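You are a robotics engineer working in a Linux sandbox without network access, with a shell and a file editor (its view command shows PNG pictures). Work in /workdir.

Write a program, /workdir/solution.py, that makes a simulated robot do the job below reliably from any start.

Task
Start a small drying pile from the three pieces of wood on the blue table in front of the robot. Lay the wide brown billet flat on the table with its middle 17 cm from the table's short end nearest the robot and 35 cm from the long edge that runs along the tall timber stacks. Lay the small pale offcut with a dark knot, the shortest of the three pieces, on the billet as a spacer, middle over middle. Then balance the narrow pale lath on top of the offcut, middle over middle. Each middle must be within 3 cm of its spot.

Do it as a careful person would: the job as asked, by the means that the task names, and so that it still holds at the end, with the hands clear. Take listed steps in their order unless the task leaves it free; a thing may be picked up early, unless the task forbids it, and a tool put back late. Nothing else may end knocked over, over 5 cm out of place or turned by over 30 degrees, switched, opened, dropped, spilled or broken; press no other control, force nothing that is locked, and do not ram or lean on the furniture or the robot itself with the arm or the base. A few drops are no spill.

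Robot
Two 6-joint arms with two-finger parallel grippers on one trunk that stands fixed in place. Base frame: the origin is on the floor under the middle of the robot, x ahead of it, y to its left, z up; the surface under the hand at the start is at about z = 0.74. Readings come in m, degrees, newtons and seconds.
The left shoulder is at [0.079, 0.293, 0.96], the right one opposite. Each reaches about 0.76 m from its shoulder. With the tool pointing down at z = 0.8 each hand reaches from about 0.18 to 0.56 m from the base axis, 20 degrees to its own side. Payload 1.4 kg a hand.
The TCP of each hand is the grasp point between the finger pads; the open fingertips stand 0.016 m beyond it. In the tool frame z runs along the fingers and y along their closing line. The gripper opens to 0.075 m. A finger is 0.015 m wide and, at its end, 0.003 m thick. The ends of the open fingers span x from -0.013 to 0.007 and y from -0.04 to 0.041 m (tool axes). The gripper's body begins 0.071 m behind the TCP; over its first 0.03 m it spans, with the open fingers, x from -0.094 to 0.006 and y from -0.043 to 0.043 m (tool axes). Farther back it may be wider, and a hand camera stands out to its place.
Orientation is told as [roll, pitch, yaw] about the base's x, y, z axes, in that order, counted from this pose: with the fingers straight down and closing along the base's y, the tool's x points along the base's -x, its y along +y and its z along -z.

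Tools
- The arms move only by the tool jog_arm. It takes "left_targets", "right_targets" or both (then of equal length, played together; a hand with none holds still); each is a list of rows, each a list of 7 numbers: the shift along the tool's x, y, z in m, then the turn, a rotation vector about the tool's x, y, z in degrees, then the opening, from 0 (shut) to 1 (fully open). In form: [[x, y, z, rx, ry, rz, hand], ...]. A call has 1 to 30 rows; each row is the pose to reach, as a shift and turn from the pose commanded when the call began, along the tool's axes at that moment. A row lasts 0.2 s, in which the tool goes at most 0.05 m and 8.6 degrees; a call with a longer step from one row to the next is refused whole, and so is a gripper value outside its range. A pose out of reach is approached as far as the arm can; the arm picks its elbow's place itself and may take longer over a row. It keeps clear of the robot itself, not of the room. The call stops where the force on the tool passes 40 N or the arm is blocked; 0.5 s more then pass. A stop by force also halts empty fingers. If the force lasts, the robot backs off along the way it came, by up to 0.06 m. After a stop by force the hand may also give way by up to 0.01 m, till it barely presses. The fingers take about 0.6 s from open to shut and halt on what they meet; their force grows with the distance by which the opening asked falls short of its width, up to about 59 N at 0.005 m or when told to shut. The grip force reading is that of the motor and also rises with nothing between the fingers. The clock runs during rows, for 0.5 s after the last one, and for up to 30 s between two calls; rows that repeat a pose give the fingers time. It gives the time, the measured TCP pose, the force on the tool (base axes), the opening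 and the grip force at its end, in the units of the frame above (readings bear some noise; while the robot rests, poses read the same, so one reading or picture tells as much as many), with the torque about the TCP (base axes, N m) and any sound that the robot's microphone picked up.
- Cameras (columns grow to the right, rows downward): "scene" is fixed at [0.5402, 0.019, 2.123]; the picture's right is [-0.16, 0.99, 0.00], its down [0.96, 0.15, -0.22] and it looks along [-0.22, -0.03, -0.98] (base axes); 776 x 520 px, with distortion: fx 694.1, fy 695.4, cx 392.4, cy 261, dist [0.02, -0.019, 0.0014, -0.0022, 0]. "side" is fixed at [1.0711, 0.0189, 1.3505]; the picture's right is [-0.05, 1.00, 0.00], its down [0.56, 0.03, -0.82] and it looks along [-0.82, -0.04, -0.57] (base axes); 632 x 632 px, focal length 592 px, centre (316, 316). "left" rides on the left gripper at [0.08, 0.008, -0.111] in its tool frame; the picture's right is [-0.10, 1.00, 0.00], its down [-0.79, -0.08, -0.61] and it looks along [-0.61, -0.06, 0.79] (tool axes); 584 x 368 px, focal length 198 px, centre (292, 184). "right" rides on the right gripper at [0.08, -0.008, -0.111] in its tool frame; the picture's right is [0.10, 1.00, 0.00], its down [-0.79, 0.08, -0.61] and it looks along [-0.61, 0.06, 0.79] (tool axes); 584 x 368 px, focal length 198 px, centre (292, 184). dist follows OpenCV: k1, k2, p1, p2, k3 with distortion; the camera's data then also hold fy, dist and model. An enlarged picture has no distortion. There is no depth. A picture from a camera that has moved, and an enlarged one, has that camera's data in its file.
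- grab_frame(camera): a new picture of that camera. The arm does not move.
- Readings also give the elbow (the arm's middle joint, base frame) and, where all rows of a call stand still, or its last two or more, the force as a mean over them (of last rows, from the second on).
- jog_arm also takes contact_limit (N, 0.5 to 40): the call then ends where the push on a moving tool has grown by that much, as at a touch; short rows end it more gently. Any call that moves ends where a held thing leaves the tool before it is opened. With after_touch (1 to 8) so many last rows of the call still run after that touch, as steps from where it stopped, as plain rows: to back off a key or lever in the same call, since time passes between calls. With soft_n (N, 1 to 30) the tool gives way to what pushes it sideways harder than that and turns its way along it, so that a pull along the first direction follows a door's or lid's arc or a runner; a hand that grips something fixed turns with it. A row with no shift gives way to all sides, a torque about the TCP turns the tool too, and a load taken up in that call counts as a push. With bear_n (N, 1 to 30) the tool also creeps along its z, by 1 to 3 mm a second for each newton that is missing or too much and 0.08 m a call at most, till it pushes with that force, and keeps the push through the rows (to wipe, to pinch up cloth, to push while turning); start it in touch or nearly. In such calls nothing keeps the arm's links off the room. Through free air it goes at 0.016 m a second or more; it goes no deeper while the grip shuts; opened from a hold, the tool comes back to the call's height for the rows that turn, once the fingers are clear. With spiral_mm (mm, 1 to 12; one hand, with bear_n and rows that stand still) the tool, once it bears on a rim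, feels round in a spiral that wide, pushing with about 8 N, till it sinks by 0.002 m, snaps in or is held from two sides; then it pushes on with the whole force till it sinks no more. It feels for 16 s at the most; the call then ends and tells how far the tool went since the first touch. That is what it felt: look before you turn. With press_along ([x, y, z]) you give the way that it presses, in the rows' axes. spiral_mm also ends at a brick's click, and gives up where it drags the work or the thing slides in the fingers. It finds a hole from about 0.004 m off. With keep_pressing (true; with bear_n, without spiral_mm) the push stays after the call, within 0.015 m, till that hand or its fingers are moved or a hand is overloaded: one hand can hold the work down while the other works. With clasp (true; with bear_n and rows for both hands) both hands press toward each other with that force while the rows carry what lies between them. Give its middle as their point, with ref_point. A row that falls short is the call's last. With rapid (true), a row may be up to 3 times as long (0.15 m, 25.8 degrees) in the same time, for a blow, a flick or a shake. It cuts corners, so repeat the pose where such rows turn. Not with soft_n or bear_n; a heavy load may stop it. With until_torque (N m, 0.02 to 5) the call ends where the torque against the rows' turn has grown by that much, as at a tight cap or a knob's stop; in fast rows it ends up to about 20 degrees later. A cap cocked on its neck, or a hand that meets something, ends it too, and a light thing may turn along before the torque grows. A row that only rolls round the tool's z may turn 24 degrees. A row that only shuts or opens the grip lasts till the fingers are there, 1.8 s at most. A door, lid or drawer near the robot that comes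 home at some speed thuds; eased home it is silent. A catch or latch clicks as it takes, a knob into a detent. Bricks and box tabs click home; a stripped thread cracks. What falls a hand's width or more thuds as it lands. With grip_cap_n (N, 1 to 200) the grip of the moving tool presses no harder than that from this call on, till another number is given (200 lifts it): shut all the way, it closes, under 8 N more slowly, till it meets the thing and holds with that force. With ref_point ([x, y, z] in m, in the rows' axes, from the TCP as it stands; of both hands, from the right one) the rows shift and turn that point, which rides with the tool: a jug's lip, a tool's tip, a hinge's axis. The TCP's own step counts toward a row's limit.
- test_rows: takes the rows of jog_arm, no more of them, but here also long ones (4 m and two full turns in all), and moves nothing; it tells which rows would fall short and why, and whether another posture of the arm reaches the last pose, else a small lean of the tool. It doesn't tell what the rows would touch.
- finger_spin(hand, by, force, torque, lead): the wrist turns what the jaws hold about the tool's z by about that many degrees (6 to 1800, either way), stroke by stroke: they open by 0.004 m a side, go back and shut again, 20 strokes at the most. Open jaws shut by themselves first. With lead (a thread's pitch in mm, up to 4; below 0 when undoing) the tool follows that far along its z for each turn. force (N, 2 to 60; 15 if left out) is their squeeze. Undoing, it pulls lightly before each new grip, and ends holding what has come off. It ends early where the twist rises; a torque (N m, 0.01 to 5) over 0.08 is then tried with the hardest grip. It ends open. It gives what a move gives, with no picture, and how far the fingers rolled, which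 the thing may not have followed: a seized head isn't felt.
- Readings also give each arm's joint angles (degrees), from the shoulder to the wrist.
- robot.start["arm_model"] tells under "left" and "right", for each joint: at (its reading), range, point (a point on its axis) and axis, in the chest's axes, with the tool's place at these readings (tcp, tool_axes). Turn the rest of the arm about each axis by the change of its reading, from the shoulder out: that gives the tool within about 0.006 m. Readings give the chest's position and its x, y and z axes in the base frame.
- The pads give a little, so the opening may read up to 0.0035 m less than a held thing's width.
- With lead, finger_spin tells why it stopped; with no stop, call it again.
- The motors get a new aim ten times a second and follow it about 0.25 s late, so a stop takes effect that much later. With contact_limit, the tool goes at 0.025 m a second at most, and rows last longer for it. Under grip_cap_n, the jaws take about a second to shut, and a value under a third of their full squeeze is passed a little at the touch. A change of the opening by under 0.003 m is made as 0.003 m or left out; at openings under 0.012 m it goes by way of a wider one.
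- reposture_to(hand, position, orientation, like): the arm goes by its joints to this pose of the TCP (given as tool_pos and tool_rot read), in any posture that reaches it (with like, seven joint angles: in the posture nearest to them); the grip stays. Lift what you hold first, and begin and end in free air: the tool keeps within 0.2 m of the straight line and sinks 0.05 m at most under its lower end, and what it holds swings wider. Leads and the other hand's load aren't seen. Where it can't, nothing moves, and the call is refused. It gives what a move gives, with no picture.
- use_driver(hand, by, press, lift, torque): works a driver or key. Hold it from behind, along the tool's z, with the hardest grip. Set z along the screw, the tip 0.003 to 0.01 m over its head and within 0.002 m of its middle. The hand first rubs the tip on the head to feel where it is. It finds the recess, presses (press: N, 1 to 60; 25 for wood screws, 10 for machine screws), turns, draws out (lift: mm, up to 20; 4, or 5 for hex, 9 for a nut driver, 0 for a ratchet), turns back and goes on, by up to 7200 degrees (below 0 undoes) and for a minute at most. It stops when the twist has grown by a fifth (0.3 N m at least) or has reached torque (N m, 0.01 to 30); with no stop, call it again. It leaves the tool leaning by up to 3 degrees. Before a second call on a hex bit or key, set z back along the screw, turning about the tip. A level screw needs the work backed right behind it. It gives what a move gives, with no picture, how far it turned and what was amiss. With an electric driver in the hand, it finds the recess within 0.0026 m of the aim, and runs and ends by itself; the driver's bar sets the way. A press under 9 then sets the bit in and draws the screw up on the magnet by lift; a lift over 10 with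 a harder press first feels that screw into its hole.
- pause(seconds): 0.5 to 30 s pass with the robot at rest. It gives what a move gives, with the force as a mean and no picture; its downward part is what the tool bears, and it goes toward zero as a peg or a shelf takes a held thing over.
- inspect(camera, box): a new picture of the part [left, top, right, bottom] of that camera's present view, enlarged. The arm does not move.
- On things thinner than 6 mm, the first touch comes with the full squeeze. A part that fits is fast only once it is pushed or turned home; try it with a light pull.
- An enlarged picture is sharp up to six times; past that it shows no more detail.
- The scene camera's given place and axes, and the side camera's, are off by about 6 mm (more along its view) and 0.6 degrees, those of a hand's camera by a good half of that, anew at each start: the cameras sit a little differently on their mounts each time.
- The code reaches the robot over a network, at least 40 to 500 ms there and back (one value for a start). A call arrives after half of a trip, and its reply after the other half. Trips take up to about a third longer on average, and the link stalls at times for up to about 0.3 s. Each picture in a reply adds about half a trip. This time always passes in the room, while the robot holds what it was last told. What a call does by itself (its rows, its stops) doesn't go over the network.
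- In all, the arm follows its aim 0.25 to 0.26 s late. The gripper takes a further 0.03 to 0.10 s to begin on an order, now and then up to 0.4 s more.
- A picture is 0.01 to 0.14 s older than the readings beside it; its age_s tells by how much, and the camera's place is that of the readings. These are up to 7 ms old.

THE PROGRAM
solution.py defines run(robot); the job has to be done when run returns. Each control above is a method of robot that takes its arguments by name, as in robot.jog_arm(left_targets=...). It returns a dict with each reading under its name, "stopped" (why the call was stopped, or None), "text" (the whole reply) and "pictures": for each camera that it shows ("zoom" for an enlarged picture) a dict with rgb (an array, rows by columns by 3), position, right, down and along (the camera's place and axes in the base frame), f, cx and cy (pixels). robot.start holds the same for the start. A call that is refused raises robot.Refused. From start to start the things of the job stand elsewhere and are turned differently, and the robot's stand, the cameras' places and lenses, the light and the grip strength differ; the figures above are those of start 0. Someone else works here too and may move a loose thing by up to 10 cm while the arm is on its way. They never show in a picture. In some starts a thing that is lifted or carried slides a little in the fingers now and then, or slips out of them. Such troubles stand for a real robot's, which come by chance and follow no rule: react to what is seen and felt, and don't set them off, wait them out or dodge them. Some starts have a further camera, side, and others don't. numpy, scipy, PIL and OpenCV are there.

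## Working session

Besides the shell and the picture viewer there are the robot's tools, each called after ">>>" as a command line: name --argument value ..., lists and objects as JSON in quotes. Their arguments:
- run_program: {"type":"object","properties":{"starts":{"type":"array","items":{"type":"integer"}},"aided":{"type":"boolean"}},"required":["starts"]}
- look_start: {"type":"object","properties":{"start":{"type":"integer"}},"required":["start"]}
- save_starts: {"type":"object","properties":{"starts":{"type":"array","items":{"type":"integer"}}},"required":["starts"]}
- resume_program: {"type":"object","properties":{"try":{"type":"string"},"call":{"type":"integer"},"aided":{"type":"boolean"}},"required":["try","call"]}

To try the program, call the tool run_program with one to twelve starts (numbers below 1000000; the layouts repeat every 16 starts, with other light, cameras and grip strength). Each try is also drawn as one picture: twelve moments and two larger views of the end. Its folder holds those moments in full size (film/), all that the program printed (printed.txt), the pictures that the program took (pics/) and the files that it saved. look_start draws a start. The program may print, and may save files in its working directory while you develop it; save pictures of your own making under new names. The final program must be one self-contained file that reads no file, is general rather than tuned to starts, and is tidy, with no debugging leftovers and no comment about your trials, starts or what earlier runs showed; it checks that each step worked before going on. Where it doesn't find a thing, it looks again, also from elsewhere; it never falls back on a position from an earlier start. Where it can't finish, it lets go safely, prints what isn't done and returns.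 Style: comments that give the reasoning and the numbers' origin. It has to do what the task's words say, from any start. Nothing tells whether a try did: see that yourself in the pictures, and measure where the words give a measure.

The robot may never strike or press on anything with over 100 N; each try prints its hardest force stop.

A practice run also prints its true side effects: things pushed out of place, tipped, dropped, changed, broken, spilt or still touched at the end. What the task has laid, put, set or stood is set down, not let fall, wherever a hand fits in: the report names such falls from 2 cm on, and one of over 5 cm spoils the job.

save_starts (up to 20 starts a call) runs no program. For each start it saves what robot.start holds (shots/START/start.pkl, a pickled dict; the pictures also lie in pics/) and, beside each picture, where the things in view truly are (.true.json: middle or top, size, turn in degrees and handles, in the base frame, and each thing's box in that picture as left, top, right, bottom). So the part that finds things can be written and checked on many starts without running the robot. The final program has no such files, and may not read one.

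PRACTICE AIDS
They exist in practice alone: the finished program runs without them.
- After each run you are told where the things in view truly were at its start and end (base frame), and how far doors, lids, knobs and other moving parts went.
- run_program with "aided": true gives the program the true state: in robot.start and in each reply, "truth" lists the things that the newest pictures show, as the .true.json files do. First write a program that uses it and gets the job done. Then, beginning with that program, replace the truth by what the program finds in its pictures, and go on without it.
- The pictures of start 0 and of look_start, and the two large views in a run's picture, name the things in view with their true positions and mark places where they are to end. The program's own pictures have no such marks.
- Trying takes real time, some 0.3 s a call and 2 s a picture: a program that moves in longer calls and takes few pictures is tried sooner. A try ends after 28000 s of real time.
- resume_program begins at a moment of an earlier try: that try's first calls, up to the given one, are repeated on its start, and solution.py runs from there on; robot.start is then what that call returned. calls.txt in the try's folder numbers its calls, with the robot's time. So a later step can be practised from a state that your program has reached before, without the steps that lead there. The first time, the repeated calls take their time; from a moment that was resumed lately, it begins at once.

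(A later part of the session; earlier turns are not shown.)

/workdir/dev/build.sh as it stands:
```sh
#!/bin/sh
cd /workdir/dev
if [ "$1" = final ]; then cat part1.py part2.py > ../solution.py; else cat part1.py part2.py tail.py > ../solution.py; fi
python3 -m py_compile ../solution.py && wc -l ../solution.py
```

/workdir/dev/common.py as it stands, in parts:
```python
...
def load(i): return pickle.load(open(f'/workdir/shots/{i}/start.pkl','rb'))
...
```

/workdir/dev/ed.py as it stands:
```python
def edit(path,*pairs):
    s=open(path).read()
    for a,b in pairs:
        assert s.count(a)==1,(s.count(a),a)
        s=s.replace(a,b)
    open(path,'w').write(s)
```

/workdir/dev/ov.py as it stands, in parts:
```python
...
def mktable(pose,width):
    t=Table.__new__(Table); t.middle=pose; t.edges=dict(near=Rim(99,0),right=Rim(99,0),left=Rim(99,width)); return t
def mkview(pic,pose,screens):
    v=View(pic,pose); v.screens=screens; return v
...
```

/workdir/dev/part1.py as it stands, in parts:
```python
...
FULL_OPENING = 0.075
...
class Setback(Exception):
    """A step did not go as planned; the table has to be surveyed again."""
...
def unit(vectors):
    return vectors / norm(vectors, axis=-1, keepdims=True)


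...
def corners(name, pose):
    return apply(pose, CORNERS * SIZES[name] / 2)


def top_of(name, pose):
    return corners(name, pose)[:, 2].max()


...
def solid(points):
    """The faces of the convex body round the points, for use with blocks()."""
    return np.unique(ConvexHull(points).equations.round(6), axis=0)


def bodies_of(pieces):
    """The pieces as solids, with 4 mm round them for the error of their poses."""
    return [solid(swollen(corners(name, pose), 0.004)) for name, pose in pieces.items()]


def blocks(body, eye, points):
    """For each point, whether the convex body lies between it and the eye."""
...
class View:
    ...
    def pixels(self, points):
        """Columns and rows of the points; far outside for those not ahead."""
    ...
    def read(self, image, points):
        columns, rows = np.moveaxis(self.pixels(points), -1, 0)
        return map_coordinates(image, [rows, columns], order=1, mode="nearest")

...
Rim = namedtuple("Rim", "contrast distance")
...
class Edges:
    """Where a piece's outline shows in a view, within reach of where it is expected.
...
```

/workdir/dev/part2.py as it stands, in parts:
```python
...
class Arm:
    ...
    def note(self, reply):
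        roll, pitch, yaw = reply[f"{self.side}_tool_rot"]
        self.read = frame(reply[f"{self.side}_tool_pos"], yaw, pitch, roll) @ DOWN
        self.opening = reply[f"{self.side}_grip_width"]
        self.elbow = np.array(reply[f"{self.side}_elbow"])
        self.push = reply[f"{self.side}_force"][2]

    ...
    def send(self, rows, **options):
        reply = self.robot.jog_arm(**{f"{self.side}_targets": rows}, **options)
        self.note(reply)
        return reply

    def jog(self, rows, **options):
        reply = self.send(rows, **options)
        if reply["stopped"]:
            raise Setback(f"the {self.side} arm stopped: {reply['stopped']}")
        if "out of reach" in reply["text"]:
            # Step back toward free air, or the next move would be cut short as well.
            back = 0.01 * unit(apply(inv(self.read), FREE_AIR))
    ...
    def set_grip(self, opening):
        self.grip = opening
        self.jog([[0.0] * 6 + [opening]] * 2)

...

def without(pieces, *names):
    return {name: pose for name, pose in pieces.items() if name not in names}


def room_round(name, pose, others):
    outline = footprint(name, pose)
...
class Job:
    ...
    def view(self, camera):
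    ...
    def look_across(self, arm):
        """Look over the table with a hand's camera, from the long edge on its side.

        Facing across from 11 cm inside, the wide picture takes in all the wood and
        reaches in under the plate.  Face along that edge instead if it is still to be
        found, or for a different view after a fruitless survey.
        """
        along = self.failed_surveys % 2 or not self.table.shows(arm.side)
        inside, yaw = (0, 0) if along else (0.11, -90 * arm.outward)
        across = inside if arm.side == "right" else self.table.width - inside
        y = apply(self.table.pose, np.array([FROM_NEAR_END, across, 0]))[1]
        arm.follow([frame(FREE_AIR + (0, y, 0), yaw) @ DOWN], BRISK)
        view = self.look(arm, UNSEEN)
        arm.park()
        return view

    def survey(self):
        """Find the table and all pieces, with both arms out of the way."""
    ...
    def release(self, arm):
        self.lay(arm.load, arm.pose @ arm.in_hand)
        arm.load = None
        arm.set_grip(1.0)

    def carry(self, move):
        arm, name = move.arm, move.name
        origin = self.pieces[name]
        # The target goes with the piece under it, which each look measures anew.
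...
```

```bash
cd /workdir; sed -n 330,640p dev/part1.py; cat dev/tail.py
```

```text
    CLEAR = 10  # contrast; a clean edge gives about 2 for each centimetre of its length

    def __init__(self, view):
        paint = Paint(view)

        def edges(yaw):
            return {side: paint.edge(frame(paint.middle, yaw + turn))
                    for side, turn in self.HEADINGS.items()}

        def sharpness(yaw):
            return sum(edge.contrast for edge in edges(yaw).values())

        rough = max(range(-30, 31), key=sharpness)
        yaw = max(rough + np.arange(-1, 1, 0.1), key=sharpness)
        self.middle, self.edges = frame(paint.middle, yaw), edges(yaw)
        self.hidden = {side for side in self.edges if not self.shows(side)}

    def shows(self, side):
        return self.edges[side].contrast > self.CLEAR

    def complete(self, view, pieces, *sides):
        """Seek those of the edges that the first view did not show, from 15 cm inside them."""
        for side in self.hidden.intersection(sides):
            inside = self.edges[side].distance - 0.15
            pose = self.middle @ frame(yaw=self.HEADINGS[side]) @ frame((inside, 0, 0))
            edge = Paint(view, bodies_of(pieces)).edge(pose)
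            if edge.contrast > max(self.edges[side].contrast, self.CLEAR):
                self.edges[side] = Rim(edge.contrast, inside + edge.distance)

    @property
    def pose(self):
        """At the near right corner, with x along the table."""
        return self.middle @ frame((-self.edges["near"].distance, -self.edges["right"].distance, 0))

    @property
    def width(self):
        return self.edges["right"].distance + self.edges["left"].distance

    def inset(self, points):
        """How far inside the near end and the long edges the points lie."""
        x, y = np.moveaxis((points[..., :2] - self.middle[:2, 3]) @ self.middle[:2, :2], -1, 0)
        near, right, left = (edge.distance for edge in self.edges.values())
        return np.minimum(near + x, np.minimum(right + y, left - y))

    def spot(self, views):
        """The pile's spot.  The stacks are beyond the long edge where more timber shows."""
        beyond, timber = np.arange(0.1, 0.6, 0.02), {}
        for side, across in (("right", -beyond), ("left", self.width + beyond)):
            points = apply(self.pose, grid(np.arange(0, 1.5, 0.02), across, 0))
            timber[side] = sum((view.sees(points) & (view.read(view.wood, points) > 1.9)).sum()
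                               for view in views)
        stacks = max(timber, key=timber.get)
        if not (self.shows("near") and self.shows(stacks)):
            raise Setback("cannot find the table's edges")
        from_right = FROM_STACK_EDGE if stacks == "right" else self.width - FROM_STACK_EDGE
        return self.pose @ frame((FROM_NEAR_END, from_right, 0))


class Wood:
    """A view laid out at the height of the pieces' tops: where it shows wood."""

    CELL = 0.004

    def __init__(self, view, table, bodies=()):
        # The table as far as an arm reaches, with a rim for pieces that overhang it.
        xs, ys = (np.arange(-0.12, end + 0.12, self.CELL) for end in (0.8, table.width))
        self.points, self.yaw = apply(table.pose, grid(xs, ys, 0.02)), yaw_of(table.pose)
        self.seen = view.sees(self.points, bodies)
        self.seen &= table.inset(view.at_height(self.points, TABLE_Z)) > -0.005
        self.any = self.seen & (view.read(view.wood, self.points) > WOOD)
        self.claimed = np.zeros_like(self.any)

    def covered(self, name, top, grow):
        return (abs(apply(inv(top), self.points))[..., :2] < SIZES[name][:2] / 2 + grow).all(-1)

    def locate(self, name, own, least=0.25):
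        """A piece's top, if that share of it is own cells and under a quarter is bare table."""
        # Other wood may be lying on this piece, whereas bare table rules it out.  More
        # of its own wood right round the rectangle speaks against it too.
        inside = np.select([own, self.any, self.seen], [1.0, 0.2, -1.0]).astype(np.float32)
        around = -own.astype(np.float32)
        length, width = SIZES[name][:2] / 2
        reach = int(length / self.CELL) + 8
        x, y = np.mgrid[-reach:reach + 1, -reach:reach + 1] * self.CELL

        def match(yaw):
            cos, sin = np.cos(np.radians(yaw)), np.sin(np.radians(yaw))
            outside = np.maximum(abs(cos * x + sin * y) - length, abs(cos * y - sin * x) - width)
            body = np.clip(0.5 - outside / self.CELL, 0, 1)
            ring = np.clip(2 - abs(outside - 0.007) / self.CELL, 0, 1)
            score = sum(fftconvolve(image, (kernel / kernel.sum()).astype(np.float32), "same")
                        for image, kernel in ((inside, body), (around, ring)))
            return score.max(), np.unravel_index(score.argmax(), score.shape), yaw

        coarse = max(match(yaw) for yaw in range(0, 180, 5))[2]
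        _, cell, yaw = max(match(coarse + turn) for turn in range(-3, 4))
        top = frame(self.points[cell], self.yaw + yaw)
        area = self.covered(name, top, 0)
        if own[area].mean() < least or (self.seen & ~self.any)[area].mean() > 0.25:
            return {}
        self.claimed |= self.covered(name, top, 0.01)
        return {name: top}


def find_by_shape(view, table, known):
    """The poses of further pieces, longest first, in the wood that the known ones leave."""
    wood, tops = Wood(view, table, bodies_of(known)), {}
    steep = unit(view.eye - wood.points)[..., 2] > 0.64  # under 40 degrees paint glares like wood
    for name in ("billet", "lath", "offcut"):
        if name not in known:
            # Half has to show, which the next smaller piece cannot fill.
            tops.update(wood.locate(name, wood.any & steep & ~wood.claimed, least=0.5))
    return {name: lying(name, top[:2, 3], yaw_of(top)) for name, top in tops.items()}


# View.pale of each piece, counted from that of the lath, the palest.
PALENESS = {"billet": -1.45, "offcut": -0.5, "lath": 0.0}


def find_by_colour(view, table):
    """The poses of those pieces that a view of the whole table shows, stacked or not."""
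    wood = Wood(view, table)
    if wood.any.sum() < 180:  # less than half of the smallest piece
        return {}
    # The lath is a quarter of all the wood and never lies covered for long, so the
    # palest tenth gives its colour under whatever light and colour cast.
    pale = view.read(view.pale, wood.points)
    pale -= np.percentile(pale[wood.any], 90)
    nearest = np.argmin([abs(pale - value) for value in PALENESS.values()], axis=0)
    own = {name: wood.any & (nearest == index) for index, name in enumerate(PALENESS)}
    tops = {**wood.locate("lath", own["lath"]), **wood.locate("billet", own["billet"])}
    # The offcut's colour lies between the others', so let it have all that they leave.
    own["offcut"] |= wood.any & ~wood.claimed
    if "lath" in tops:
        own["offcut"] &= ~wood.covered("lath", tops["lath"], 0.003)
    tops.update(wood.locate("offcut", own["offcut"]))

    # Where two pieces cross, the one on top has the same colour there as just beside
    # the crossing.  If there is no telling, take them to lie in the pile's order.
    over = {name: 0 for name in SIZES if name in tops}
    inner = {name: wood.covered(name, tops[name], -0.004) & wood.any for name in tops}
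    alone = sum(wood.covered(name, tops[name], 0.004) for name in tops) == 1
    for pair in itertools.combinations(over, 2):
        shared = inner[pair[0]] & inner[pair[1]]
        beside = {name: inner[name] & alone & wood.covered(other, tops[other], 0.04)
                  for name, other in (pair, pair[::-1])}
        if shared.any() and all(cells.any() for cells in beside.values()):
            colour = np.median(pale[shared])
            over[min(pair, key=lambda name: abs(np.median(pale[beside[name]]) - colour))] += 1
        elif shared.any():
            over[pair[1]] += 1
    poses = {}
    for name in sorted(over, key=over.get):
        place, yaw = tops[name][:3, 3], yaw_of(tops[name])
        below = dict(poses) if over[name] else {}
        for _ in range(2):  # a piece that lies higher is seen farther from the camera's foot
            poses[name] = resting(name, place, yaw, below)
            place = view.at_height(place, poses[name][2, 3] + SIZES[name][2] / 2)
    return poses


def resting(name, place, yaw, below):
    """How a piece comes to lie at that place on the table and the pieces below it.

    Its underside is the plane that is lowest under its middle and yet passes over
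    every point that could bear it.  That makes it lie flat where its middle is
    borne, and lean where it is not.
    """
    flat = lying(name, place, yaw)
    outline = footprint(name, flat)
    bearing = [np.c_[outline, np.full(4, TABLE_Z)]]
    for other, pose in below.items():
        shared = overlap(outline, footprint(other, pose, -0.002))
        top = apply(pose, np.array([0, 0, SIZES[other][2] / 2]))
        bearing.append(np.c_[shared, top[2] - (shared - top[:2]) @ pose[:2, 2] / pose[2, 2]])
    x, y, z = apply(inv(frame((place[0], place[1], 0), yaw)), np.vstack(bearing)).T
    height, along, across = linprog([1, 0, 0], A_ub=-np.c_[np.ones_like(x), x, y], b_ub=-z,
                                    bounds=(None, None)).x
    return lying(name, place, yaw, height) @ frame(pitch=-np.degrees(np.arctan(along)),
                                                   roll=np.degrees(np.arctan(across)))


# -------------------------------------------------- fitting boxes to edges

def silhouette(name, pose, eye):
    """Points every 6 mm along a piece's silhouette, with their edges' directions.

    Both are in the piece's frame.  An edge belongs to the silhouette if just
    one of its two faces is turned to the eye.
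    """
    half, eye = SIZES[name] / 2, apply(inv(pose), eye)
    points, directions = [np.empty((0, 3))], [np.empty((0, 3))]
    for axis, (i, j) in enumerate(((1, 2), (0, 2), (0, 1))):
        for si, sj in itertools.product((-1, 1), repeat=2):
            if (si * eye[i] > half[i]) != (sj * eye[j] > half[j]):
                count = int(2 * half[axis] / 0.006)
                line = np.zeros((count, 3))
                line[:, axis] = (2 * (np.arange(count) + 0.5) / count - 1) * half[axis]
                line[:, i], line[:, j] = si * half[i], sj * half[j]
                points.append(line)
                directions.append(np.tile(np.eye(3)[axis], (count, 1)))
    return np.vstack(points), np.vstack(directions)


class Edges:
    """Where a piece's outline shows in a view, within reach of where it is expected.

    Each edge that is found gives a plane through the camera, in which the
    piece's point has to lie.
    """

    def __init__(self, view, name, poses, table, reach):
        pose = poses[name]
        others = {other: solid(corners(other, poses[other])) for other in poses if other != name}
        local, directions = silhouette(name, pose, view.eye)
        points, tangents = apply(pose, local), directions @ pose[:3, :3].T
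        outward = unit(np.cross(points - view.eye, tangents))
        outward *= np.sign(np.sum(outward * (points - pose[:3, 3]), 1))[:, None]
        # The floor is too like the lath in colour, so use only edges against the table.
        behind = view.at_height(points + 0.004 * outward, TABLE_Z)
        usable = (table.inset(behind) > 0.003) & view.sees(points, others.values())
        usable &= view.sees(points + 0.005 * outward, others.values())
        local, directions, points, tangents, outward, behind = (
            array[usable] for array in (local, directions, points, tangents, outward, behind))
        pixel = 1e-3 / norm(view.pixels(points + 1e-3 * outward) - view.pixels(points), axis=1)

        def profiles(offsets):
            """Points across the outline, how much like wood they are, and the colour
            that tells the piece from what lies behind it.  Both fall by 1 at an edge."""
            across = points[:, None] + offsets[..., None] * outward[:, None]
            wood = np.clip(view.read(view.wood, across), 0.9, 1.9)
            colour = wood.copy()
            for other, body in others.items():
                backed = blocks(body, view.eye, behind)
                difference = PALENESS[name] - PALENESS[other]
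                colour[backed] = view.read(view.pale, across[backed]) / difference
            return across, wood, colour

        # Search in half pixels for a fall that has wood on its inner side.
        half = int(min(2 * reach / pixel.min(initial=1.0), 120)) + 8
        offsets = np.outer(pixel / 2, np.arange(-half, half + 1))
        across, wood, colour = profiles(offsets)
        fall = correlate1d(colour, np.array([1, 1, 1, 1, 0, -1, -1, -1, -1]) / 4, mode="nearest")
        is_wood = np.roll(wood, 4, axis=1) > 1.55
        within = abs(offsets) <= reach + pixel[:, None]
        score = np.where(is_wood & within, np.minimum(fall, 1.5) - 0.2 * abs(offsets) / reach, 0)
        pick = (np.arange(len(points)), score.argmax(1))
        found = across[pick]
        sharp = (score[pick] > 0.3) & view.sees(found + 3 * pixel[:, None] * outward)
        self.local = local[sharp]
        self.normals = unit(np.cross(found - view.eye, tangents))[sharp] @ view.pose[:3, :3]
        # Sawn edges wander by a millimetre, and pictures are good to half a pixel.
        self.noise = np.hypot(0.001, pixel[sharp] / 2)

        # The piece is absent if the colour is the same 6 mm inside and outside most of
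        # its sides or ends.  These count apart, or a shift along the length would pass
        # unseen.  Seen at under 45 degrees the paint may glare, which proves nothing.
        _, wood, colour = profiles(np.array([[-0.006, 0.006]]))
        differs = np.minimum(np.diff(wood), np.diff(colour))[:, 0] < -0.35
        steep, end = unit(view.eye - points)[:, 2] > 0.7, directions[:, 0] == 0
        self.absent = any(part.sum() >= least and differs[part].mean() < 0.35
                          for part, least in ((steep & ~end, 15), (steep & end, 6)))

    def misses(self, camera, pose):
        return np.sum(self.normals * apply(inv(camera) @ pose, self.local), 1)


def fit(views, table, model, spread, reach):
    """Adjust a model until the pieces' outlines lie on their edges in all views.

    model(x) gives the cameras' poses and the pieces' poses; spread tells how far
    from zero each number of x is likely to be.  Returns x and, for each view, the
    pieces whose outline should show but does not.
    """
    x = np.zeros(len(spread))
    while True:
        cameras, poses = model(x * spread)
        for view, camera in zip(views, cameras):
            view.pose = camera
        edges = {(index, name): Edges(view, name, poses, table, reach)
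                 for index, view in enumerate(views) for name in poses}
        noise = np.array([value for edge in edges.values() for value in edge.noise])
        if not noise.size:
            break

        def misses(x):
            cameras, poses = model(x * spread)
            return np.concatenate([edge.misses(cameras[index], poses[name])
                                   for (index, name), edge in edges.items()])

        miss = misses(x)
        slopes = np.transpose([misses(x + 0.01 * axis) - miss for axis in np.eye(len(x))]) / 0.01
        change = np.zeros_like(x)
        for _ in range(6):
            # Far misses are other edges and count less.  Neighbouring points share
            # their errors, so about eight of them make one measurement.
            scale = np.hypot(noise, reach / 2.5)
            weight = 1 / (8 * noise ** 2) / (1 + ((miss + slopes @ change) / scale) ** 2) ** 2
            normal = slopes.T @ (weight[:, None] * slopes) + np.eye(len(x))
            change = -np.linalg.solve(normal, slopes.T @ (weight * miss) + x)
        x += change
        if reach <= 0.004:  # the search narrows down to the waviness of a sawn side
            break
        reach = max(0.004, 0.6 * reach)

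    return x * spread, [{name for name in poses if edges[index, name].absent}
                        for index in range(len(views))]


# ---- DEV LOGGING (not in the final file)
import pickle as _pk, traceback as _tb
_LOG, _TR = [], []
_NM={'wide wooden billet':'billet','wooden offcut':'offcut','short pale lath':'lath'}
np.set_printoptions(precision=1,suppress=True,linewidth=200)
def _t(*a): _TR.append(' '.join(str(x) for x in a))
def _rpy(p): return Rotation.from_matrix(p[:3,:3]).as_euler('xyz',degrees=True)
class _Proxy:
    def __init__(s,r): s.r=r; s.start=r.start; s.Refused=r.Refused; s.truth={}; s.clock=0; s.goal=None
    def grab_frame(s,camera):
        a=s.r.grab_frame(camera=camera)
        for t in a.get('truth',[]) if isinstance(a.get('truth',[]),list) else a['truth'].get('things',[]):
            if t['name'] in _NM: s.truth[_NM[t['name']]]=t
            elif 'table' in t['name']: s.goal=t
        return a
    def jog_arm(s,**k):
        a=s.r.jog_arm(**k); h='left' if 'left_targets' in k else 'right'; r=k[h+'_targets']; s.clock=a['clock']
        _t('   jog %.1f'%a['clock'],h[0],len(r),np.array(r[-1][:3])*1000,np.array(r[-1][3:]),[x for x in k if 'targ' not in x] or '','->',np.array(a[h+'_tool_pos'])*1000,a[h+'_tool_rot'],'F',a[h+'_force'],'w',a[h+'_grip_width'],a[h+'_grip_force'],a['stopped'] or '', ['SHORT '+v for q,v in a.items() if 'out of reach' in q] or '', ('SOUND '+a['text']) if 'thud' in a['text'] or 'sound' in a['text'].lower() else '')
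        return a
_match=Job.match
def _m(self,views,pieces,reach,arm=None,doubt=np.zeros(6)):
    rec=dict(views=[(v.picture,v.pose.copy(),v.screens) for v in views],pieces=dict(pieces),reach=reach,doubt=doubt,table=(self.table.pose,self.table.width),tab=dict(middle=self.table.middle,edges={k:tuple(v) for k,v in self.table.edges.items()}),
             arm=arm and dict(pose=arm.pose,mount=arm.mount,load=arm.load,in_hand=arm.in_hand,side=arm.side),truth=dict(self.robot.truth),goal=self.robot.goal)
    hand,P,astray=out=_match(self,views,pieces,reach,arm,doubt); astray=astray if any(astray) else None
    rec.update(hand=hand,after=dict(P),astray=astray,cams=[v.pose for v in views]); _LOG.append(rec)
    msg='look#%d'%(len(_LOG)-1)
    if arm:
        msg+=' %s dhand %s %s drift %s %s'%(arm.side[0],(hand-arm.pose)[:3,3]*1000,np.degrees(Rotation.from_matrix(hand[:3,:3]@arm.pose[:3,:3].T).as_rotvec()),(hand-arm.read)[:3,3]*1000,np.degrees(Rotation.from_matrix(hand[:3,:3]@arm.read[:3,:3].T).as_rotvec()))
    for n,p in P.items():
        msg+=' | %s %s %s'%(n[0],p[:3,3]*1000,_rpy(p))
        t=self.robot.truth.get(n)
        if t: msg+=' err %s tilt %s'%((p[:3,3]-t['centre'])*1000,t['tilt'])
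    _t(msg,'ASTRAY %s'%astray if astray else '')
    return out
Job.match=_m
for _n in ('carry','draw'):
    def _w(self,move,_f=getattr(Job,_n),_n=_n):
        _t('==',_n,move.way,'cost %.1f'%move.cost,move.target[:3,3]*1000,'%.0f'%yaw_of(move.target)); print(_n,*move.way,end='; ')
        try: _f(self,move)
        except Exception as e: _t('!!',repr(e)); raise
    setattr(Job,_n,_w)
_td=Arm.lower
def _td2(self,pose,depth=0.0):
    r=_td(self,pose,depth); _t('  touch' if depth else '  lower','above %.1f'%(r*1000),'lateral',(self.pose-pose)[:2,3]*1000); return r
Arm.lower=_td2
_run=run
def run(robot):
    p=_Proxy(robot)
    try: _run(p); print('clock',p.clock)
    except Exception: print(_tb.format_exc()[-900:])
    open('trace.txt','w').write('\n'.join(_TR)); _pk.dump(_LOG,open('log.pkl','wb'))
```

```bash
cd /workdir/dev; export OMP_NUM_THREADS=1; grep -n "look#1[2-6]\|!!\|==" ../runs/032_start30053/trace.txt | cut -c1-420; python3 ov.py 032_start30053 15:0; cat ov.py
```

```text
11:== carry ('billet', 'right', 0, 0, 0) cost 0.3 [415. -63. 749.] 90
57:== carry ('offcut', 'left', 0, 0, -25) cost 1.2 [416.3 -63.1 769.5] -0
61:look#12 l dhand [ 1.7  0.5 -1.8] [-0.   0.1 -0. ] drift [-10.1  18.3  -5.7] [-1.3  2.3  0.3] | b [416.3 -63.2 749. ] [ 0.  0. 90.] err [-4.7 11.8 -0. ] tilt 0 | l [ 524. -354.  751.] [-0.   0.   0.2] err [-3. 11. -0.] tilt 0 | o [471.5 242.  751.5] [ 0.  -0.   0.8] err [-6.5 13.   0.5] tilt 0 
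73:look#13 l dhand [ 0.7 -0.1 -0.3] [-0.1  0.2  0. ] drift [-9.4 18.2 -6. ] [-1.5  2.5  0.3] | b [416.4 -63.3 749. ] [ 0.  0. 90.] err [-4.6 11.7 -0. ] tilt 0 | l [ 523.8 -354.   751. ] [-0.   0.   0.2] err [-3.2 11.  -0. ] tilt 0 | o [471.  242.1 751.5] [ 0.  -0.   0.9] err [-7.  13.1  0.5] tilt 0 
77:look#14 l dhand [-1.  -0.   0.1] [ 0.1  0.1 -0.2] drift [-10.4  18.2  -5.9] [-1.3  2.6  0.1] | b [416.4 -63.2 749. ] [ 0.  0. 90.] err [-4.6 11.8 -0. ] tilt 0 | l [ 524.2 -354.   751. ] [-0.   0.   0.2] err [-2.8 11.  -0. ] tilt 0 | o [467.3 243.  775. ] [0.1 0.4 0.8] err [-7.7 14.   1. ] tilt 1 
79:look#15 l dhand [ 5.8  6.7 -5. ] [ 2.8  0.7 -0. ] drift [ -4.6  24.9 -10.9] [1.5 3.3 0.2] | b [416.2 -63.1 749. ] [ 0.  0. 90.] err [-4.8 11.9 -0. ] tilt 0 | l [ 523.8 -354.1  751. ] [-0.  -0.   0.2] err [-3.2 10.9  0. ] tilt 0 | o [428.5 -56.5 802.7] [ 1.8 -1.7 -0. ] err [-5.5 10.5  0.7] tilt 2 ASTRAY [{'offcut'}, set()]
98:!! Setback('not where it should be: offcut')
101:look#16 | b [416.4 -63.2 749. ] [ 0.  0. 90.] err [-4.6 11.8 -0. ] tilt 0 | l [ 523.8 -354.   751. ] [-0.   0.   0.2] err [-3.2 11.  -0. ] tilt 0 | o [479.3 244.9 751.5] [ 0.   0.  -0.3] err [-5.7 15.9  0.5] tilt 0 
102:== carry ('offcut', 'left', 0, 0, -32) cost 1.4 [416.4 -63.2 769.5] -0
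147:== carry ('lath', 'right', 0, 0, -10) cost 1.0 [419.  -65.1 792. ] 90
15 0 {'billet': (135, 135, False), 'lath': (47, 47, False), 'offcut': (35, 35, True)} [{'offcut'}, set()]
from common import *
import sys
exec(open('/workdir/dev/part1.py').read()+open('/workdir/dev/part2.py').read())
def mktable(pose,width):
    t=Table.__new__(Table); t.middle=pose; t.edges=dict(near=Rim(99,0),right=Rim(99,0),left=Rim(99,width)); return t
def mkview(pic,pose,screens):
    v=View(pic,pose); v.screens=screens; return v
def overlay(rec,k,sc=2,crop=None):
    pic,_,screens=rec['views'][k]; v=mkview(pic,rec['cams'][k],screens); tb=mktable(*rec['table']); P=rec['after']
    im=cv2.resize(pic['rgb'],None,fx=sc,fy=sc,interpolation=cv2.INTER_CUBIC).copy()
    # screens
    H,W=pic['rgb'].shape[:2]; uv=np.stack(np.meshgrid(np.arange(0,W,1),np.arange(0,H,1)),-1).reshape(-1,2)
    d=np.c_[(uv[:,0]+.5-pic['cx'])/pic['f'],(uv[:,1]+.5-pic['cy'])/pic['f'],np.ones(len(uv))]*3
    m=np.zeros(len(uv),bool)
    for b in screens: m|=blocks(b,np.zeros(3),d)
    m=cv2.resize(m.reshape(H,W).astype(np.uint8),None,fx=sc,fy=sc,interpolation=cv2.INTER_NEAREST)
    cv2.drawContours(im,cv2.findContours(m,cv2.RETR_LIST,cv2.CHAIN_APPROX_NONE)[0],-1,(255,0,255),1)
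    info={}
    for n in P:
        e=Edges(v,n,P,tb,0.004); close=abs(e.misses(v.pose,P[n]))<3*e.noise
        info[n]=(len(close),int(close.sum()),bool(e.absent))
        loc,_=silhouette(n,P[n],v.eye)
        for p in (v.pixels(apply(P[n],loc))+.5)*sc:
            if abs(p).max()<5000: cv2.circle(im,tuple(int(x) for x in p),1,(255,0,0),-1)
        for p in (v.pixels(apply(P[n],e.local[close]))+.5)*sc: cv2.circle(im,tuple(int(x) for x in p),1,(0,255,0),-1)
    if pic['rgb'].shape[1]>700:
        c=v.pixels(np.array([[0.42,tb.pose[1,3]+.34,.74]]))[0]*sc; x0=int(max(0,c[0]-230*sc)); y0=int(max(0,c[1]-150*sc))
        im=im[y0:y0+300*sc,x0:x0+460*sc]
    return im,info
if __name__=='__main__':
    L=pickle.load(open(f'/workdir/runs/{sys.argv[1]}/log.pkl','rb')); ims=[];lab=[]
    for a in sys.argv[2:]:
        i,*ks=a.split(':'); rec=L[int(i)]
        for k in ([int(x) for x in ks] or range(len(rec['views']))):
            im,info=overlay(rec,k); ims.append(im); lab.append(f'{i}:{k}'); print(i,k,info,rec['astray'])
    montage(ims,'/workdir/pics/o.png',cols=2,W=800,H=510,labels=lab)
```

View /workdir/pics/o.png

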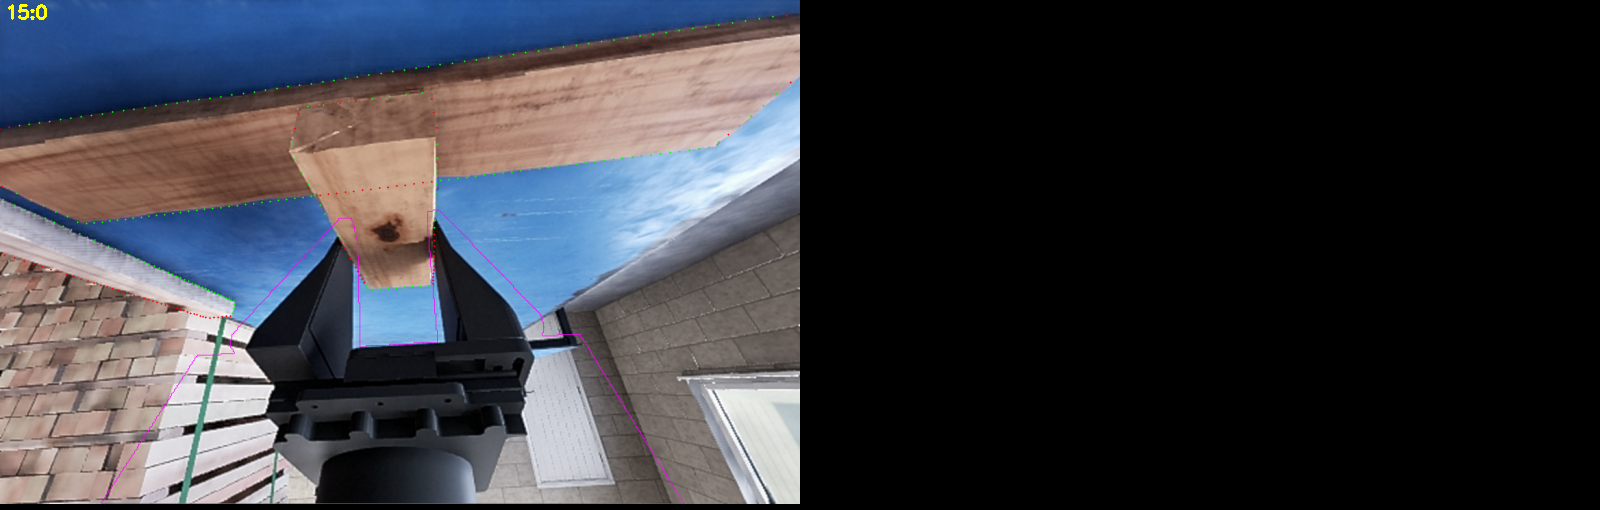

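```bash
cd /workdir/dev; grep -n -B8 -A10 "SHORT" ../runs/032_start30011/trace.txt | cut -c1-300; cat ed.py; cat replay.py
```

```text
65-   jog 114.0 l 2 [ 0.6 -0.6  4. ] [-0.1 -0.   0.1  0. ]  -> [368.2 -91.1 767.1] [0.3, -10.2, -90.8] F [-4.6, 6.2, -1.8] w 0.0651 60.0   
66-   jog 115.2 l 2 [ 1.5 -1.3  3.8] [0.  0.1 0.1 0. ]  -> [368.8 -92.4 766.5] [0.5, -10.5, -90.9] F [0.0, 0.0, -0.3] w 0.0651 60.0   
67-   jog 116.3 l 2 [ 2.8 -2.   3.5] [ 0.2  0.4 -0.   0. ]  -> [368.5 -92.5 766.4] [0.7, -10.7, -91.0] F [4.2, -4.9, 2.0] w 0.0651 60.1   
68-   jog 117.6 l 2 [ 2.9 -1.7  3.5] [ 0.4  0.6 -0.1  0. ]  -> [368.3 -92.4 766.2] [0.9, -10.9, -91.0] F [5.1, -5.6, 2.8] w 0.0651 60.3   
69-   jog 118.8 l 2 [ 2.8 -1.5  3.5] [ 0.6  0.8 -0.1  0. ]  -> [368.2 -92.1 765.7] [0.8, -10.8, -91.0] F [-0.3, 1.8, 2.6] w 0.0651 60.0   
70-   jog 120.0 l 2 [ 2.5 -1.4  3.6] [ 0.5  0.7 -0.1  0. ]  -> [367.8 -92.1 765.4] [0.7, -10.6, -91.0] F [-2.7, 4.3, 3.2] w 0.0651 60.0   
71-   jog 121.1 l 2 [-1.5  0.1 -7.9] [-0. -0.  0.  0.]  -> [367.5 -92.1 766. ] [0.6, -10.6, -91.0] F [-4.8, 6.3, 1.4] w 0.0651 60.3   
72-  touch above 1.4 lateral [ 0.6 -1.8]
73:   jog 123.8 l 2 [0. 0. 0.] [0. 0. 0. 1.]  -> [368.8 -92.3 766.4] [0.7, -10.8, -90.9] F [0.0, -0.3, -0.1] w 0.075 0.0  ["SHORT row 1 (row 1: the arm can't take that pose from this posture; short by 0.0 m and 3.0 degrees)"] 
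74-   jog 124.8 l 1 [ 2.9 -0.4 -9.5] [0. 0. 0. 1.]  -> [363.4 -82.  761.2] [0.8, -10.8, -90.9] F [6.6, -8.0, -1.5] w 0.075 0.0   
75-!! Setback('the left arm cannot get there')
76-   jog 126.8 l 6 [ -6.6   0.5 -34.4] [-0. -0. -0.  1.]  -> [359.1 -75.6 790. ] [0.0, -9.6, -90.8] F [0.0, 0.8, -2.6] w 0.075 0.2   
77-   jog 131.6 l 19 [ 567.9 -102.9 -239.3] [ -4.3   6.9 -59.7   1. ]  -> [264.2 524.7 928. ] [-2.0, -2.6, -30.8] F [0.6, -0.6, 0.1] w 0.075 0.0   
78-look#14 | b [359.7 -84.2 749. ] [-0.  -0.  90.5] err [-7.3 -7.2  0. ] tilt 0 | l [ 500.3 -365.5  751. ] [0.  0.  0.4] err [-4.7 -7.5  0. ] tilt 0 | o [447.6 235.2 751.5] [-0.  -0.   0.3] err [-8.4 -2.8  0.5] tilt 0 
79-== carry ('offcut', 'left', 0, 0, -10) cost 0.8 [359.7 -84.2 769.5] 0
80-   jog 135.1 l 10 [-308.6 -153.2   86.3] [ -3.5  -8.5 -30.    1. ]  -> [448.5 232.4 861.9] [-2.3, -10.2, -0.4] F [-1.9, 0.3, 0.9] w 0.075 0.1   
81-look#15 l dhand [-5.1 -6.2 -0.4] [-0.7  0.9  0.2] drift [-9.6 -1.9 -1.7] [1.1 1.3 1.1] | b [359.7 -83.  749. ] [ 0.   0.  90.4] err [-7.3 -6.  -0. ] tilt 0 | l [ 500.3 -365.5  751. ] [ 0.  -0.   0.3] err [-4.7 -7.5  0. ] tilt 0 | o [447.4 234.3 751.5] [ 0.  -0.   0.4] err [-8.6 -3.7  0.5] tilt 0 
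82-   jog 138.1 l 5 [ 2.7  6.  60.9] [-1.1 -1.   0.1  1. ]  -> [464.  234.4 806.5] [-1.2, -11.6, -0.3] F [-0.9, -0.4, 1.9] w 0.075 0.2   
83-look#16 l dhand [-0.5 -1.   0.1] [-0.1  0.1  0. ] drift [-10.1  -2.8  -1.6] [1.  1.3 1.2] | b [359.6 -83.3 749. ] [ 0.   0.  90.5] err [-7.4 -6.3  0. ] tilt 0 | l [ 500.3 -365.5  751. ] [0.  0.  0.3] err [-4.7 -7.5  0. ] tilt 0 | o [447.3 234.  751.5] [ 0.  -0.   0.4] err [-8.7 -4.   0.5] tilt 0 
def edit(path,*pairs):
    s=open(path).read()
    for a,b in pairs:
        assert s.count(a)==1,(s.count(a),a)
        s=s.replace(a,b)
    open(path,'w').write(s)
from ov import *
import glob, types
np.set_printoptions(precision=1,suppress=True,linewidth=200)
def records(pat):
    for f in sorted(glob.glob(f'/workdir/runs/{pat}/log.pkl')):
        for i,r in enumerate(pickle.load(open(f,'rb'))): yield f.split('/')[-2],i,r
def rematch(r,hand=None,pieces=None,doubt=None,reach=None,in_hand=None,views=None):
    job=types.SimpleNamespace(table=mktable(*r['table']))
    arm=r['arm'] and types.SimpleNamespace(**r['arm'])
    if hand is not None: arm.pose=hand
    vs=views or [mkview(*v) for v in r['views']]
    return Job.match(job,vs,pieces or r['pieces'],reach or r['reach'],arm,r['doubt'] if doubt is None else doubt)
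```

```bash
cd /workdir/dev; export OMP_NUM_THREADS=1; grep -n "look#[0-9] \|!!" ../runs/032_start30092/trace.txt | cut -c1-420; python3 ov.py 032_start30092 3
```

```text
3:look#0 
4:look#1 | b [247.3 -31.  749. ] [-0.  -0.  89.3] err [-13.7  10.    0. ] tilt 0 | o [282.  226.8 751.5] [ 0.  -0.   0.4] err [-12.    7.8   0.5] tilt 0 | l [ 422.  -383.1  751. ] [ 0.  -0.  -0.8] err [-22.    9.9   0. ] tilt 0 
6:look#2 l dhand [-4.  14.1 -6.3] [ 2.4  0.4 -2.1] drift [-4.  14.1 -6.3] [ 2.4  0.4 -2.1] | b [247.2 -30.8 749. ] [-0.  -0.  89.3] err [-13.8  10.2   0. ] tilt 0 | o [282.8 227.5 751.5] [-0.  -0.   0.1] err [-11.2   8.5   0.5] tilt 0 | l [ 422.1 -383.4  751. ] [ 0.  -0.  -0.6] err [-21.9   9.6   0. ] tilt 0 
9:look#3 r dhand [-13.1  14.3  -0.3] [2.4 2.6 1.9] drift [-13.1  14.3  -0.3] [2.4 2.6 1.9] | b [247.5 -30.  749. ] [-0.  -0.  89.4] err [-13.5  11.    0. ] tilt 0 | o [282.5 227.8 751.5] [-0.  -0.   0.1] err [-11.5   8.8   0.5] tilt 0 | l [ 422.8 -383.8  751. ] [ 0.  -0.  -0.5] err [-21.2   9.2   0. ] tilt 0 ASTRAY [set(), {'billet'}]
11:look#4 | b [247.3 -30.2 749. ] [ 0.  -0.  89.2] err [-13.7  10.8   0. ] tilt 0 | o [282.5 227.7 751.5] [-0.  -0.   0.1] err [-11.5   8.7   0.5] tilt 0 | l [ 422.1 -383.5  751. ] [ 0.  -0.  -0.6] err [-21.9   9.5   0. ] tilt 0 
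13:look#5 l dhand [-5.2 -2.1 -4.2] [-0.3  0.4 -0.4] drift [ -9.2  12.1 -10.4] [ 2.   0.7 -2.5] | b [247.3 -30.9 749. ] [ 0.  -0.  89.1] err [-13.7  10.1   0. ] tilt 0 | o [281.9 228.  751.5] [ 0.  -0.  -0.3] err [-12.1   9.    0.5] tilt 0 | l [ 422.4 -383.4  751. ] [ 0.  -0.  -0.6] err [-21.6   9.6   0. ] tilt 0 
16:look#6 r dhand [-17.5  11.9  -4.7] [4.4 0.4 1.6] drift [-17.5  11.9  -4.7] [4.4 0.4 1.6] | b [247.3 -30.8 749. ] [ 0.  -0.  89.2] err [-13.7  10.2   0. ] tilt 0 | o [282.3 227.7 751.5] [ 0.  -0.  -0.3] err [-11.7   8.7   0.5] tilt 0 | l [ 424.8 -386.   751. ] [-0.   0.  -0.8] err [-19.2   7.    0. ] tilt 0 
18:look#7 | b [247.3 -30.3 749. ] [ 0.   0.  89.2] err [-13.7  10.7  -0. ] tilt 0 | l [ 423.3 -383.5  751. ] [ 0.   0.  -0.6] err [-20.7   9.5  -0. ] tilt 0 | o [282.3 227.7 751.5] [ 0.  -0.  -0.3] err [-11.7   8.7   0.5] tilt 0 
20:look#8 l dhand [ 2.7  0.9 -0.4] [ 0.6 -0.6  0.2] drift [ -6.5  13.  -10.8] [ 2.7  0.1 -2.2] | b [247.2 -30.5 749. ] [ 0.   0.  89.2] err [-13.8  10.5   0. ] tilt 0 | l [ 422.8 -383.5  751. ] [ 0.   0.  -0.6] err [-21.2   9.5  -0. ] tilt 0 | o [282.3 227.6 751.5] [-0.  -0.  -0.4] err [-11.7   8.6   0.5] tilt 0 
23:look#9 r dhand [-3.8 -2.1 -6.9] [-0.3  0.9  0.1] drift [-21.3   9.8 -11.6] [4.1 1.3 1.6] | b [247.4 -30.9 749. ] [-0.  -0.  89.4] err [-13.6  10.1   0. ] tilt 0 | l [ 422.9 -383.7  751. ] [ 0.   0.  -0.5] err [-21.1   9.3   0. ] tilt 0 | o [282.2 227.9 751.5] [-0.  -0.  -0.4] err [-11.8   8.9   0.5] tilt 0 
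3 0 {'billet': (65, 65, False), 'offcut': (0, 0, False), 'lath': (54, 54, False)} [set(), {'billet'}]
3 1 {'billet': (61, 61, True), 'offcut': (26, 26, False), 'lath': (74, 68, False)} [set(), {'billet'}]
```

View /workdir/pics/o.png

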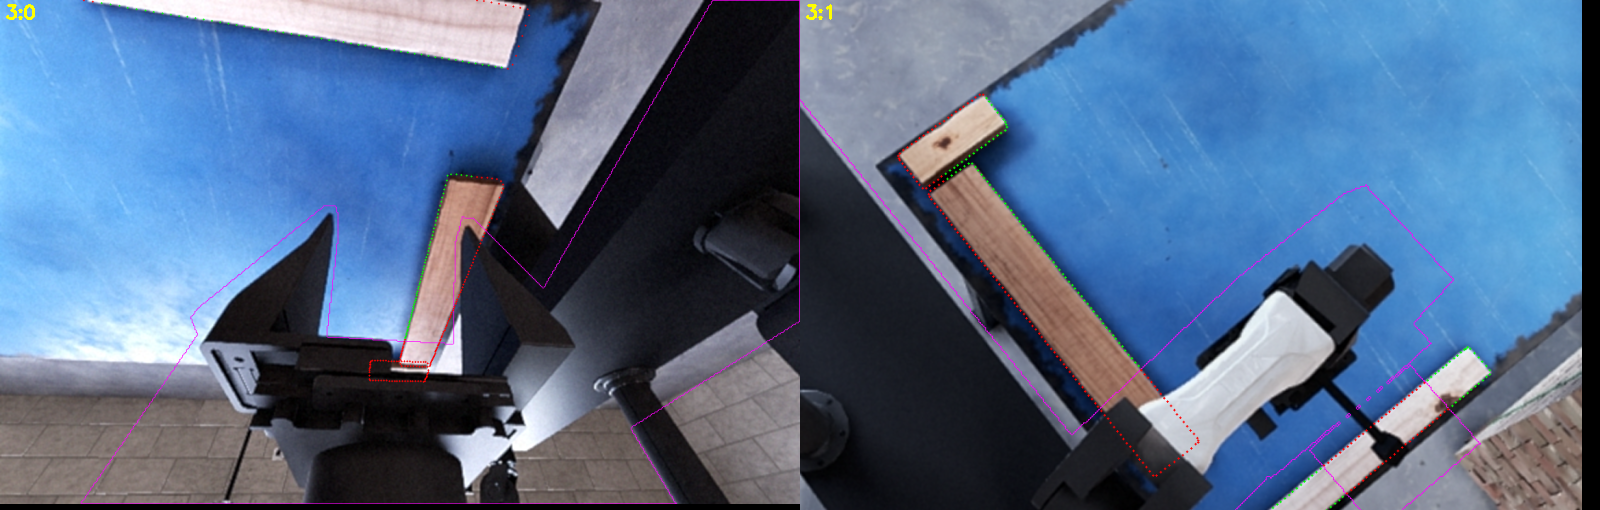

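```bash
cd /workdir/dev; export OMP_NUM_THREADS=1; cp part1.py part1_v32.py; cp part2.py part2_v32.py
python3 - <<'E'
from ed import edit
edit('part1.py',
('''        pixel = 1e-3 / norm(view.pixels(points + 1e-3 * outward) - view.pixels(points), axis=1)

''','''        pixel = 1e-3 / norm(view.pixels(points + 1e-3 * outward) - view.pixels(points), axis=1)
        backing = {other: blocks(body, view.eye, behind) for other, body in others.items()}

'''),
('''            for other, body in others.items():
                backed = blocks(body, view.eye, behind)
                difference''','''            for other, backed in backing.items():
                difference'''),
('''        steep, end = unit(view.eye - points)[:, 2] > 0.7, directions[:, 0] == 0
        self.absent = any(part.sum() >= least and differs[part].mean() < 0.35
                          for part, least in ((steep & ~end, 15), (steep & end, 6)))
''','''        telling, end = unit(view.eye - points)[:, 2] > 0.7, directions[:, 0] == 0
        for other, backed in backing.items():
            # End grain and shaded sides are dark, so against wood only top over top tells.
            above = (local[:, 2] > 0.008) & (points[:, 2] > top_of(other, poses[other]) + 0.01)
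            telling &= ~(end & backed) | above
        self.absent = any(part.sum() >= least and differs[part].mean() < 0.35
                          for part, least in ((telling & ~end, 15), (telling & end, 6)))
'''))
edit('part2.py',
('''        self.note(reply)
        return reply

    def jog(self, rows, **options):
        reply = self.send(rows, **options)
        if reply["stopped"]:
            raise Setback(f"the {self.side} arm stopped: {reply['stopped']}")
        if "out of reach" in reply["text"]:
''','''        self.note(reply)
        if reply["stopped"]:
            raise Setback(f"the {self.side} arm stopped: {reply['stopped']}")
        return reply

    def jog(self, rows, **options):
        if "out of reach" in self.send(rows, **options)["text"]:
'''),
('''        self.jog([[0.0] * 6 + [opening]] * 2)''','''        self.send([[0.0] * 6 + [opening]] * 2)'''),
('''        arm.set_grip(1.0)

    def carry''','''        arm.set_grip(1.0)
        if arm.opening < FULL_OPENING - 0.005:
            raise Setback(f"the {arm.side} jaws do not open")

    def carry'''),
('''or for a different view after a fruitless survey.''','''or for a different view after two fruitless surveys.'''),
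('''along = self.failed_surveys % 2 or not''','''along = self.failed_surveys >= 2 or not'''))
E
cat > t_abs.py <<'E'
from replay import *
import sys, multiprocessing as mp
def one(f):
    out=[];n=0
    for i,r in enumerate(pickle.load(open(f,'rb'))):
        if not r['after']: continue
        tb=mktable(*r['table']); new=[]
        if 'tab' in r:
            tb.middle=r['tab']['middle']; tb.edges={k:Rim(*v) for k,v in r['tab']['edges'].items()}
        old=r['astray']
        if not old: continue
        for k,(pic,_,scr) in enumerate(r['views']):
            v=mkview(pic,r['cams'][k],scr)
            new.append({nm for nm in r['after'] if Edges(v,nm,r['after'],tb,0.004).absent})
        n+=1
        if [set(o) for o in old]!=new:
            err={nm:(np.round((r['after'][nm][:3,3]-r['truth'][nm]['centre'])*1000).tolist()) for nm in set().union(*old) if nm in r['truth']}
            out.append((f.split('/')[-2],i,old,new,err))
    return n,out
if __name__=='__main__':
    fs=[f for p in sys.argv[1:] for f in sorted(glob.glob(f'/workdir/runs/{p}/log.pkl'))]
    with mp.Pool(4) as P: R=P.map(one,fs,1)
    print(len(fs),'runs',sum(n for n,_ in R),'flagged looks')
    for _,o in R:
        for x in o: print(*x)
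E
nproc; time python3 t_abs.py '02[2-9]*' '03*'
```

```text
1
50 runs 26 flagged looks
024_start17010 18 [set(), {'lath'}] [{'lath'}, {'lath'}] {'lath': [59.0, 14.0, 0.0]}
024_start17011 29 [set(), {'lath'}] [{'lath'}, {'lath'}] {'lath': [1.0, 59.0, 0.0]}
024_start17016 4 [set(), {'billet'}] [{'billet'}, {'billet'}] {'billet': [-10.0, 29.0, 0.0]}
032_start30053 15 [{'offcut'}, set()] [set(), set()] {'offcut': [-5.0, 11.0, 1.0]}
real	0m8.742s
user	0m3.194s
sys	0m9.996s
```

```bash
cd /workdir/dev; export OMP_NUM_THREADS=1; cat > t_dbg.py <<'E'
from replay import *
import inspect
src=open('/workdir/dev/part1.py').read()
src=src.replace("        self.absent = any(","        self.dbg=dict(local=local,telling=telling,end=end,differs=differs,wood=wood,colour=colour,backing=backing)\n        self.absent = any(")
exec(src)
r=pickle.load(open('/workdir/runs/032_start30092/log.pkl','rb'))[3]
tb=mktable(*r['table']); tb.middle=r['tab']['middle']; tb.edges={k:Rim(*v) for k,v in r['tab']['edges'].items()}
pic,_,scr=r['views'][1]; v=mkview(pic,r['cams'][1],scr)
e=Edges(v,'billet',r['after'],tb,0.004); d=e.dbg; print(e.absent)
np.set_printoptions(precision=2)
for i in np.where(d['end'])[0]: print(d['local'][i]*1000,d['telling'][i],d['differs'][i],d['wood'][i],d['colour'][i],{k:b[i] for k,b in d['backing'].items()})
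print(d['differs'][~d['end']].mean())
E
python3 t_dbg.py
```

```text
True
[220.   -29.25   9.  ] True True [1.9 1.5] [1.9 1.5] {'offcut': np.False_, 'lath': np.False_}
[220.   -22.75   9.  ] True True [1.9  1.52] [1.9  1.52] {'offcut': np.False_, 'lath': np.False_}
[220.   -16.25   9.  ] True False [1.9  1.59] [1.9  1.59] {'offcut': np.False_, 'lath': np.False_}
[220.    -9.75   9.  ] True False [1.9  1.75] [1.9  1.75] {'offcut': np.False_, 'lath': np.False_}
[220.    -3.25   9.  ] True False [1.9  1.69] [1.9  1.69] {'offcut': np.False_, 'lath': np.False_}
[220.     3.25   9.  ] True False [1.9  1.71] [1.9  1.71] {'offcut': np.False_, 'lath': np.False_}
1.0
```

```bash
cd /workdir/dev; export OMP_NUM_THREADS=1; cp part1_v32.py part1.py
python3 - <<'E'
from ed import edit
edit('part1.py',
('''        steep, end = unit(view.eye - points)[:, 2] > 0.7, directions[:, 0] == 0
        self.absent = any(part.sum() >= least and differs[part].mean() < 0.35
                          for part, least in ((steep & ~end, 15), (steep & end, 6)))
''','''        telling, end = unit(view.eye - points)[:, 2] > 0.7, directions[:, 0] == 0
        for other, body in zip(others, bodies_of(without(poses, name))):
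            # End grain and shaded sides are dark: an end stands out from other wood only
            # where both show their tops, with this one a piece's thickness higher.
            stacked = (local[:, 2] > 0.008) & (points[:, 2] > top_of(other, poses[other]) + 0.01)
            telling &= stacked | ~(end & blocks(body, view.eye, behind))
        self.absent = any(part.sum() >= least and differs[part].mean() < 0.35
                          for part, least in ((telling & ~end, 15), (telling & end, 6)))
'''),
('''def bodies_of(pieces):''','''def without(pieces, *names):
    return {name: pose for name, pose in pieces.items() if name not in names}


def bodies_of(pieces):'''),
('''{other: solid(corners(other, poses[other])) for other in poses if other != name}''','''{other: solid(corners(other, poses[other])) for other in without(poses, name)}'''))
edit('part2.py',('''def without(pieces, *names):
    return {name: pose for name, pose in pieces.items() if name not in names}


''',''))
E
python3 t_abs.py '01[5-9]*' '02*' '03*'; awk 'length>100' part1.py part2.py; ls ../runs | sed 's/_.*//' | uniq -c | tail -20
```

```text
     12 007
      1 008
      4 009
      6 010
      8 011
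     12 012
      6 013
     12 014
      8 015
     10 016
      1 017
      1 018
      8 019
     12 020
     12 021
      8 022
      6 023
     12 024
     12 025
     12 032multiprocessing.pool.RemoteTraceback: 
"""
Traceback (most recent call last):
  File "/workdir/dev/t_abs.py", line 9, in one
    tb.middle=r['tab']['middle']; tb.edges={k:Rim(*v) for k,v in r['tab']['edges'].items()}
                                                                 ~~~~~~~~^^^^^^^^^
KeyError: 'edges'
"""

The above exception was the direct cause of the following exception:

Traceback (most recent call last):
  File "/workdir/dev/t_abs.py", line 22, in <module>
    with mp.Pool(4) as P: R=P.map(one,fs,1)
                            ~~~~~^^^^^^^^^^
KeyError: 'edges'
```

```bash
cd /workdir/dev; export OMP_NUM_THREADS=1; sed -i "s/if 'tab' in r:/if 'edges' in r.get('tab',{}):/" t_abs.py; python3 t_abs.py '01[5-9]*' '02*' '03*'; sh build.sh
```

```text
100 runs 50 flagged looks
016_start14008 1 [{'offcut'}] [set()] {'offcut': [-1.0, 12.0, 1.0]}
016_start14009 2 [{'offcut'}] [set()] {'offcut': [-79.0, -603.0, 1.0]}
024_start17010 18 [set(), {'lath'}] [{'lath'}, {'lath'}] {'lath': [59.0, 14.0, 0.0]}
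024_start17011 29 [set(), {'lath'}] [{'lath'}, {'lath'}] {'lath': [1.0, 59.0, 0.0]}
024_start17016 4 [set(), {'billet'}] [{'billet'}, {'billet'}] {'billet': [-10.0, 29.0, 0.0]}
032_start30053 15 [{'offcut'}, set()] [set(), set()] {'offcut': [-5.0, 11.0, 1.0]}
032_start30092 3 [set(), {'billet'}] [set(), set()] {'billet': [-14.0, 11.0, 0.0]}
1434 ../solution.py
```

```bash
cd /workdir/dev; export OMP_NUM_THREADS=1; cp part1.py /tmp/p1new.py; cp part1_v32.py part1.py; cat >> part1.py <<'E'
def without(pieces, *names):
    return {name: pose for name, pose in pieces.items() if name not in names}
E
python3 t_abs.py '016*'; cp /tmp/p1new.py part1.py; python3 ov.py 016_start14009 2
```

```text
10 runs 16 flagged looks
2 0 {'billet': (88, 88, False), 'lath': (69, 69, False), 'offcut': (0, 0, False)} [{'offcut'}]
```

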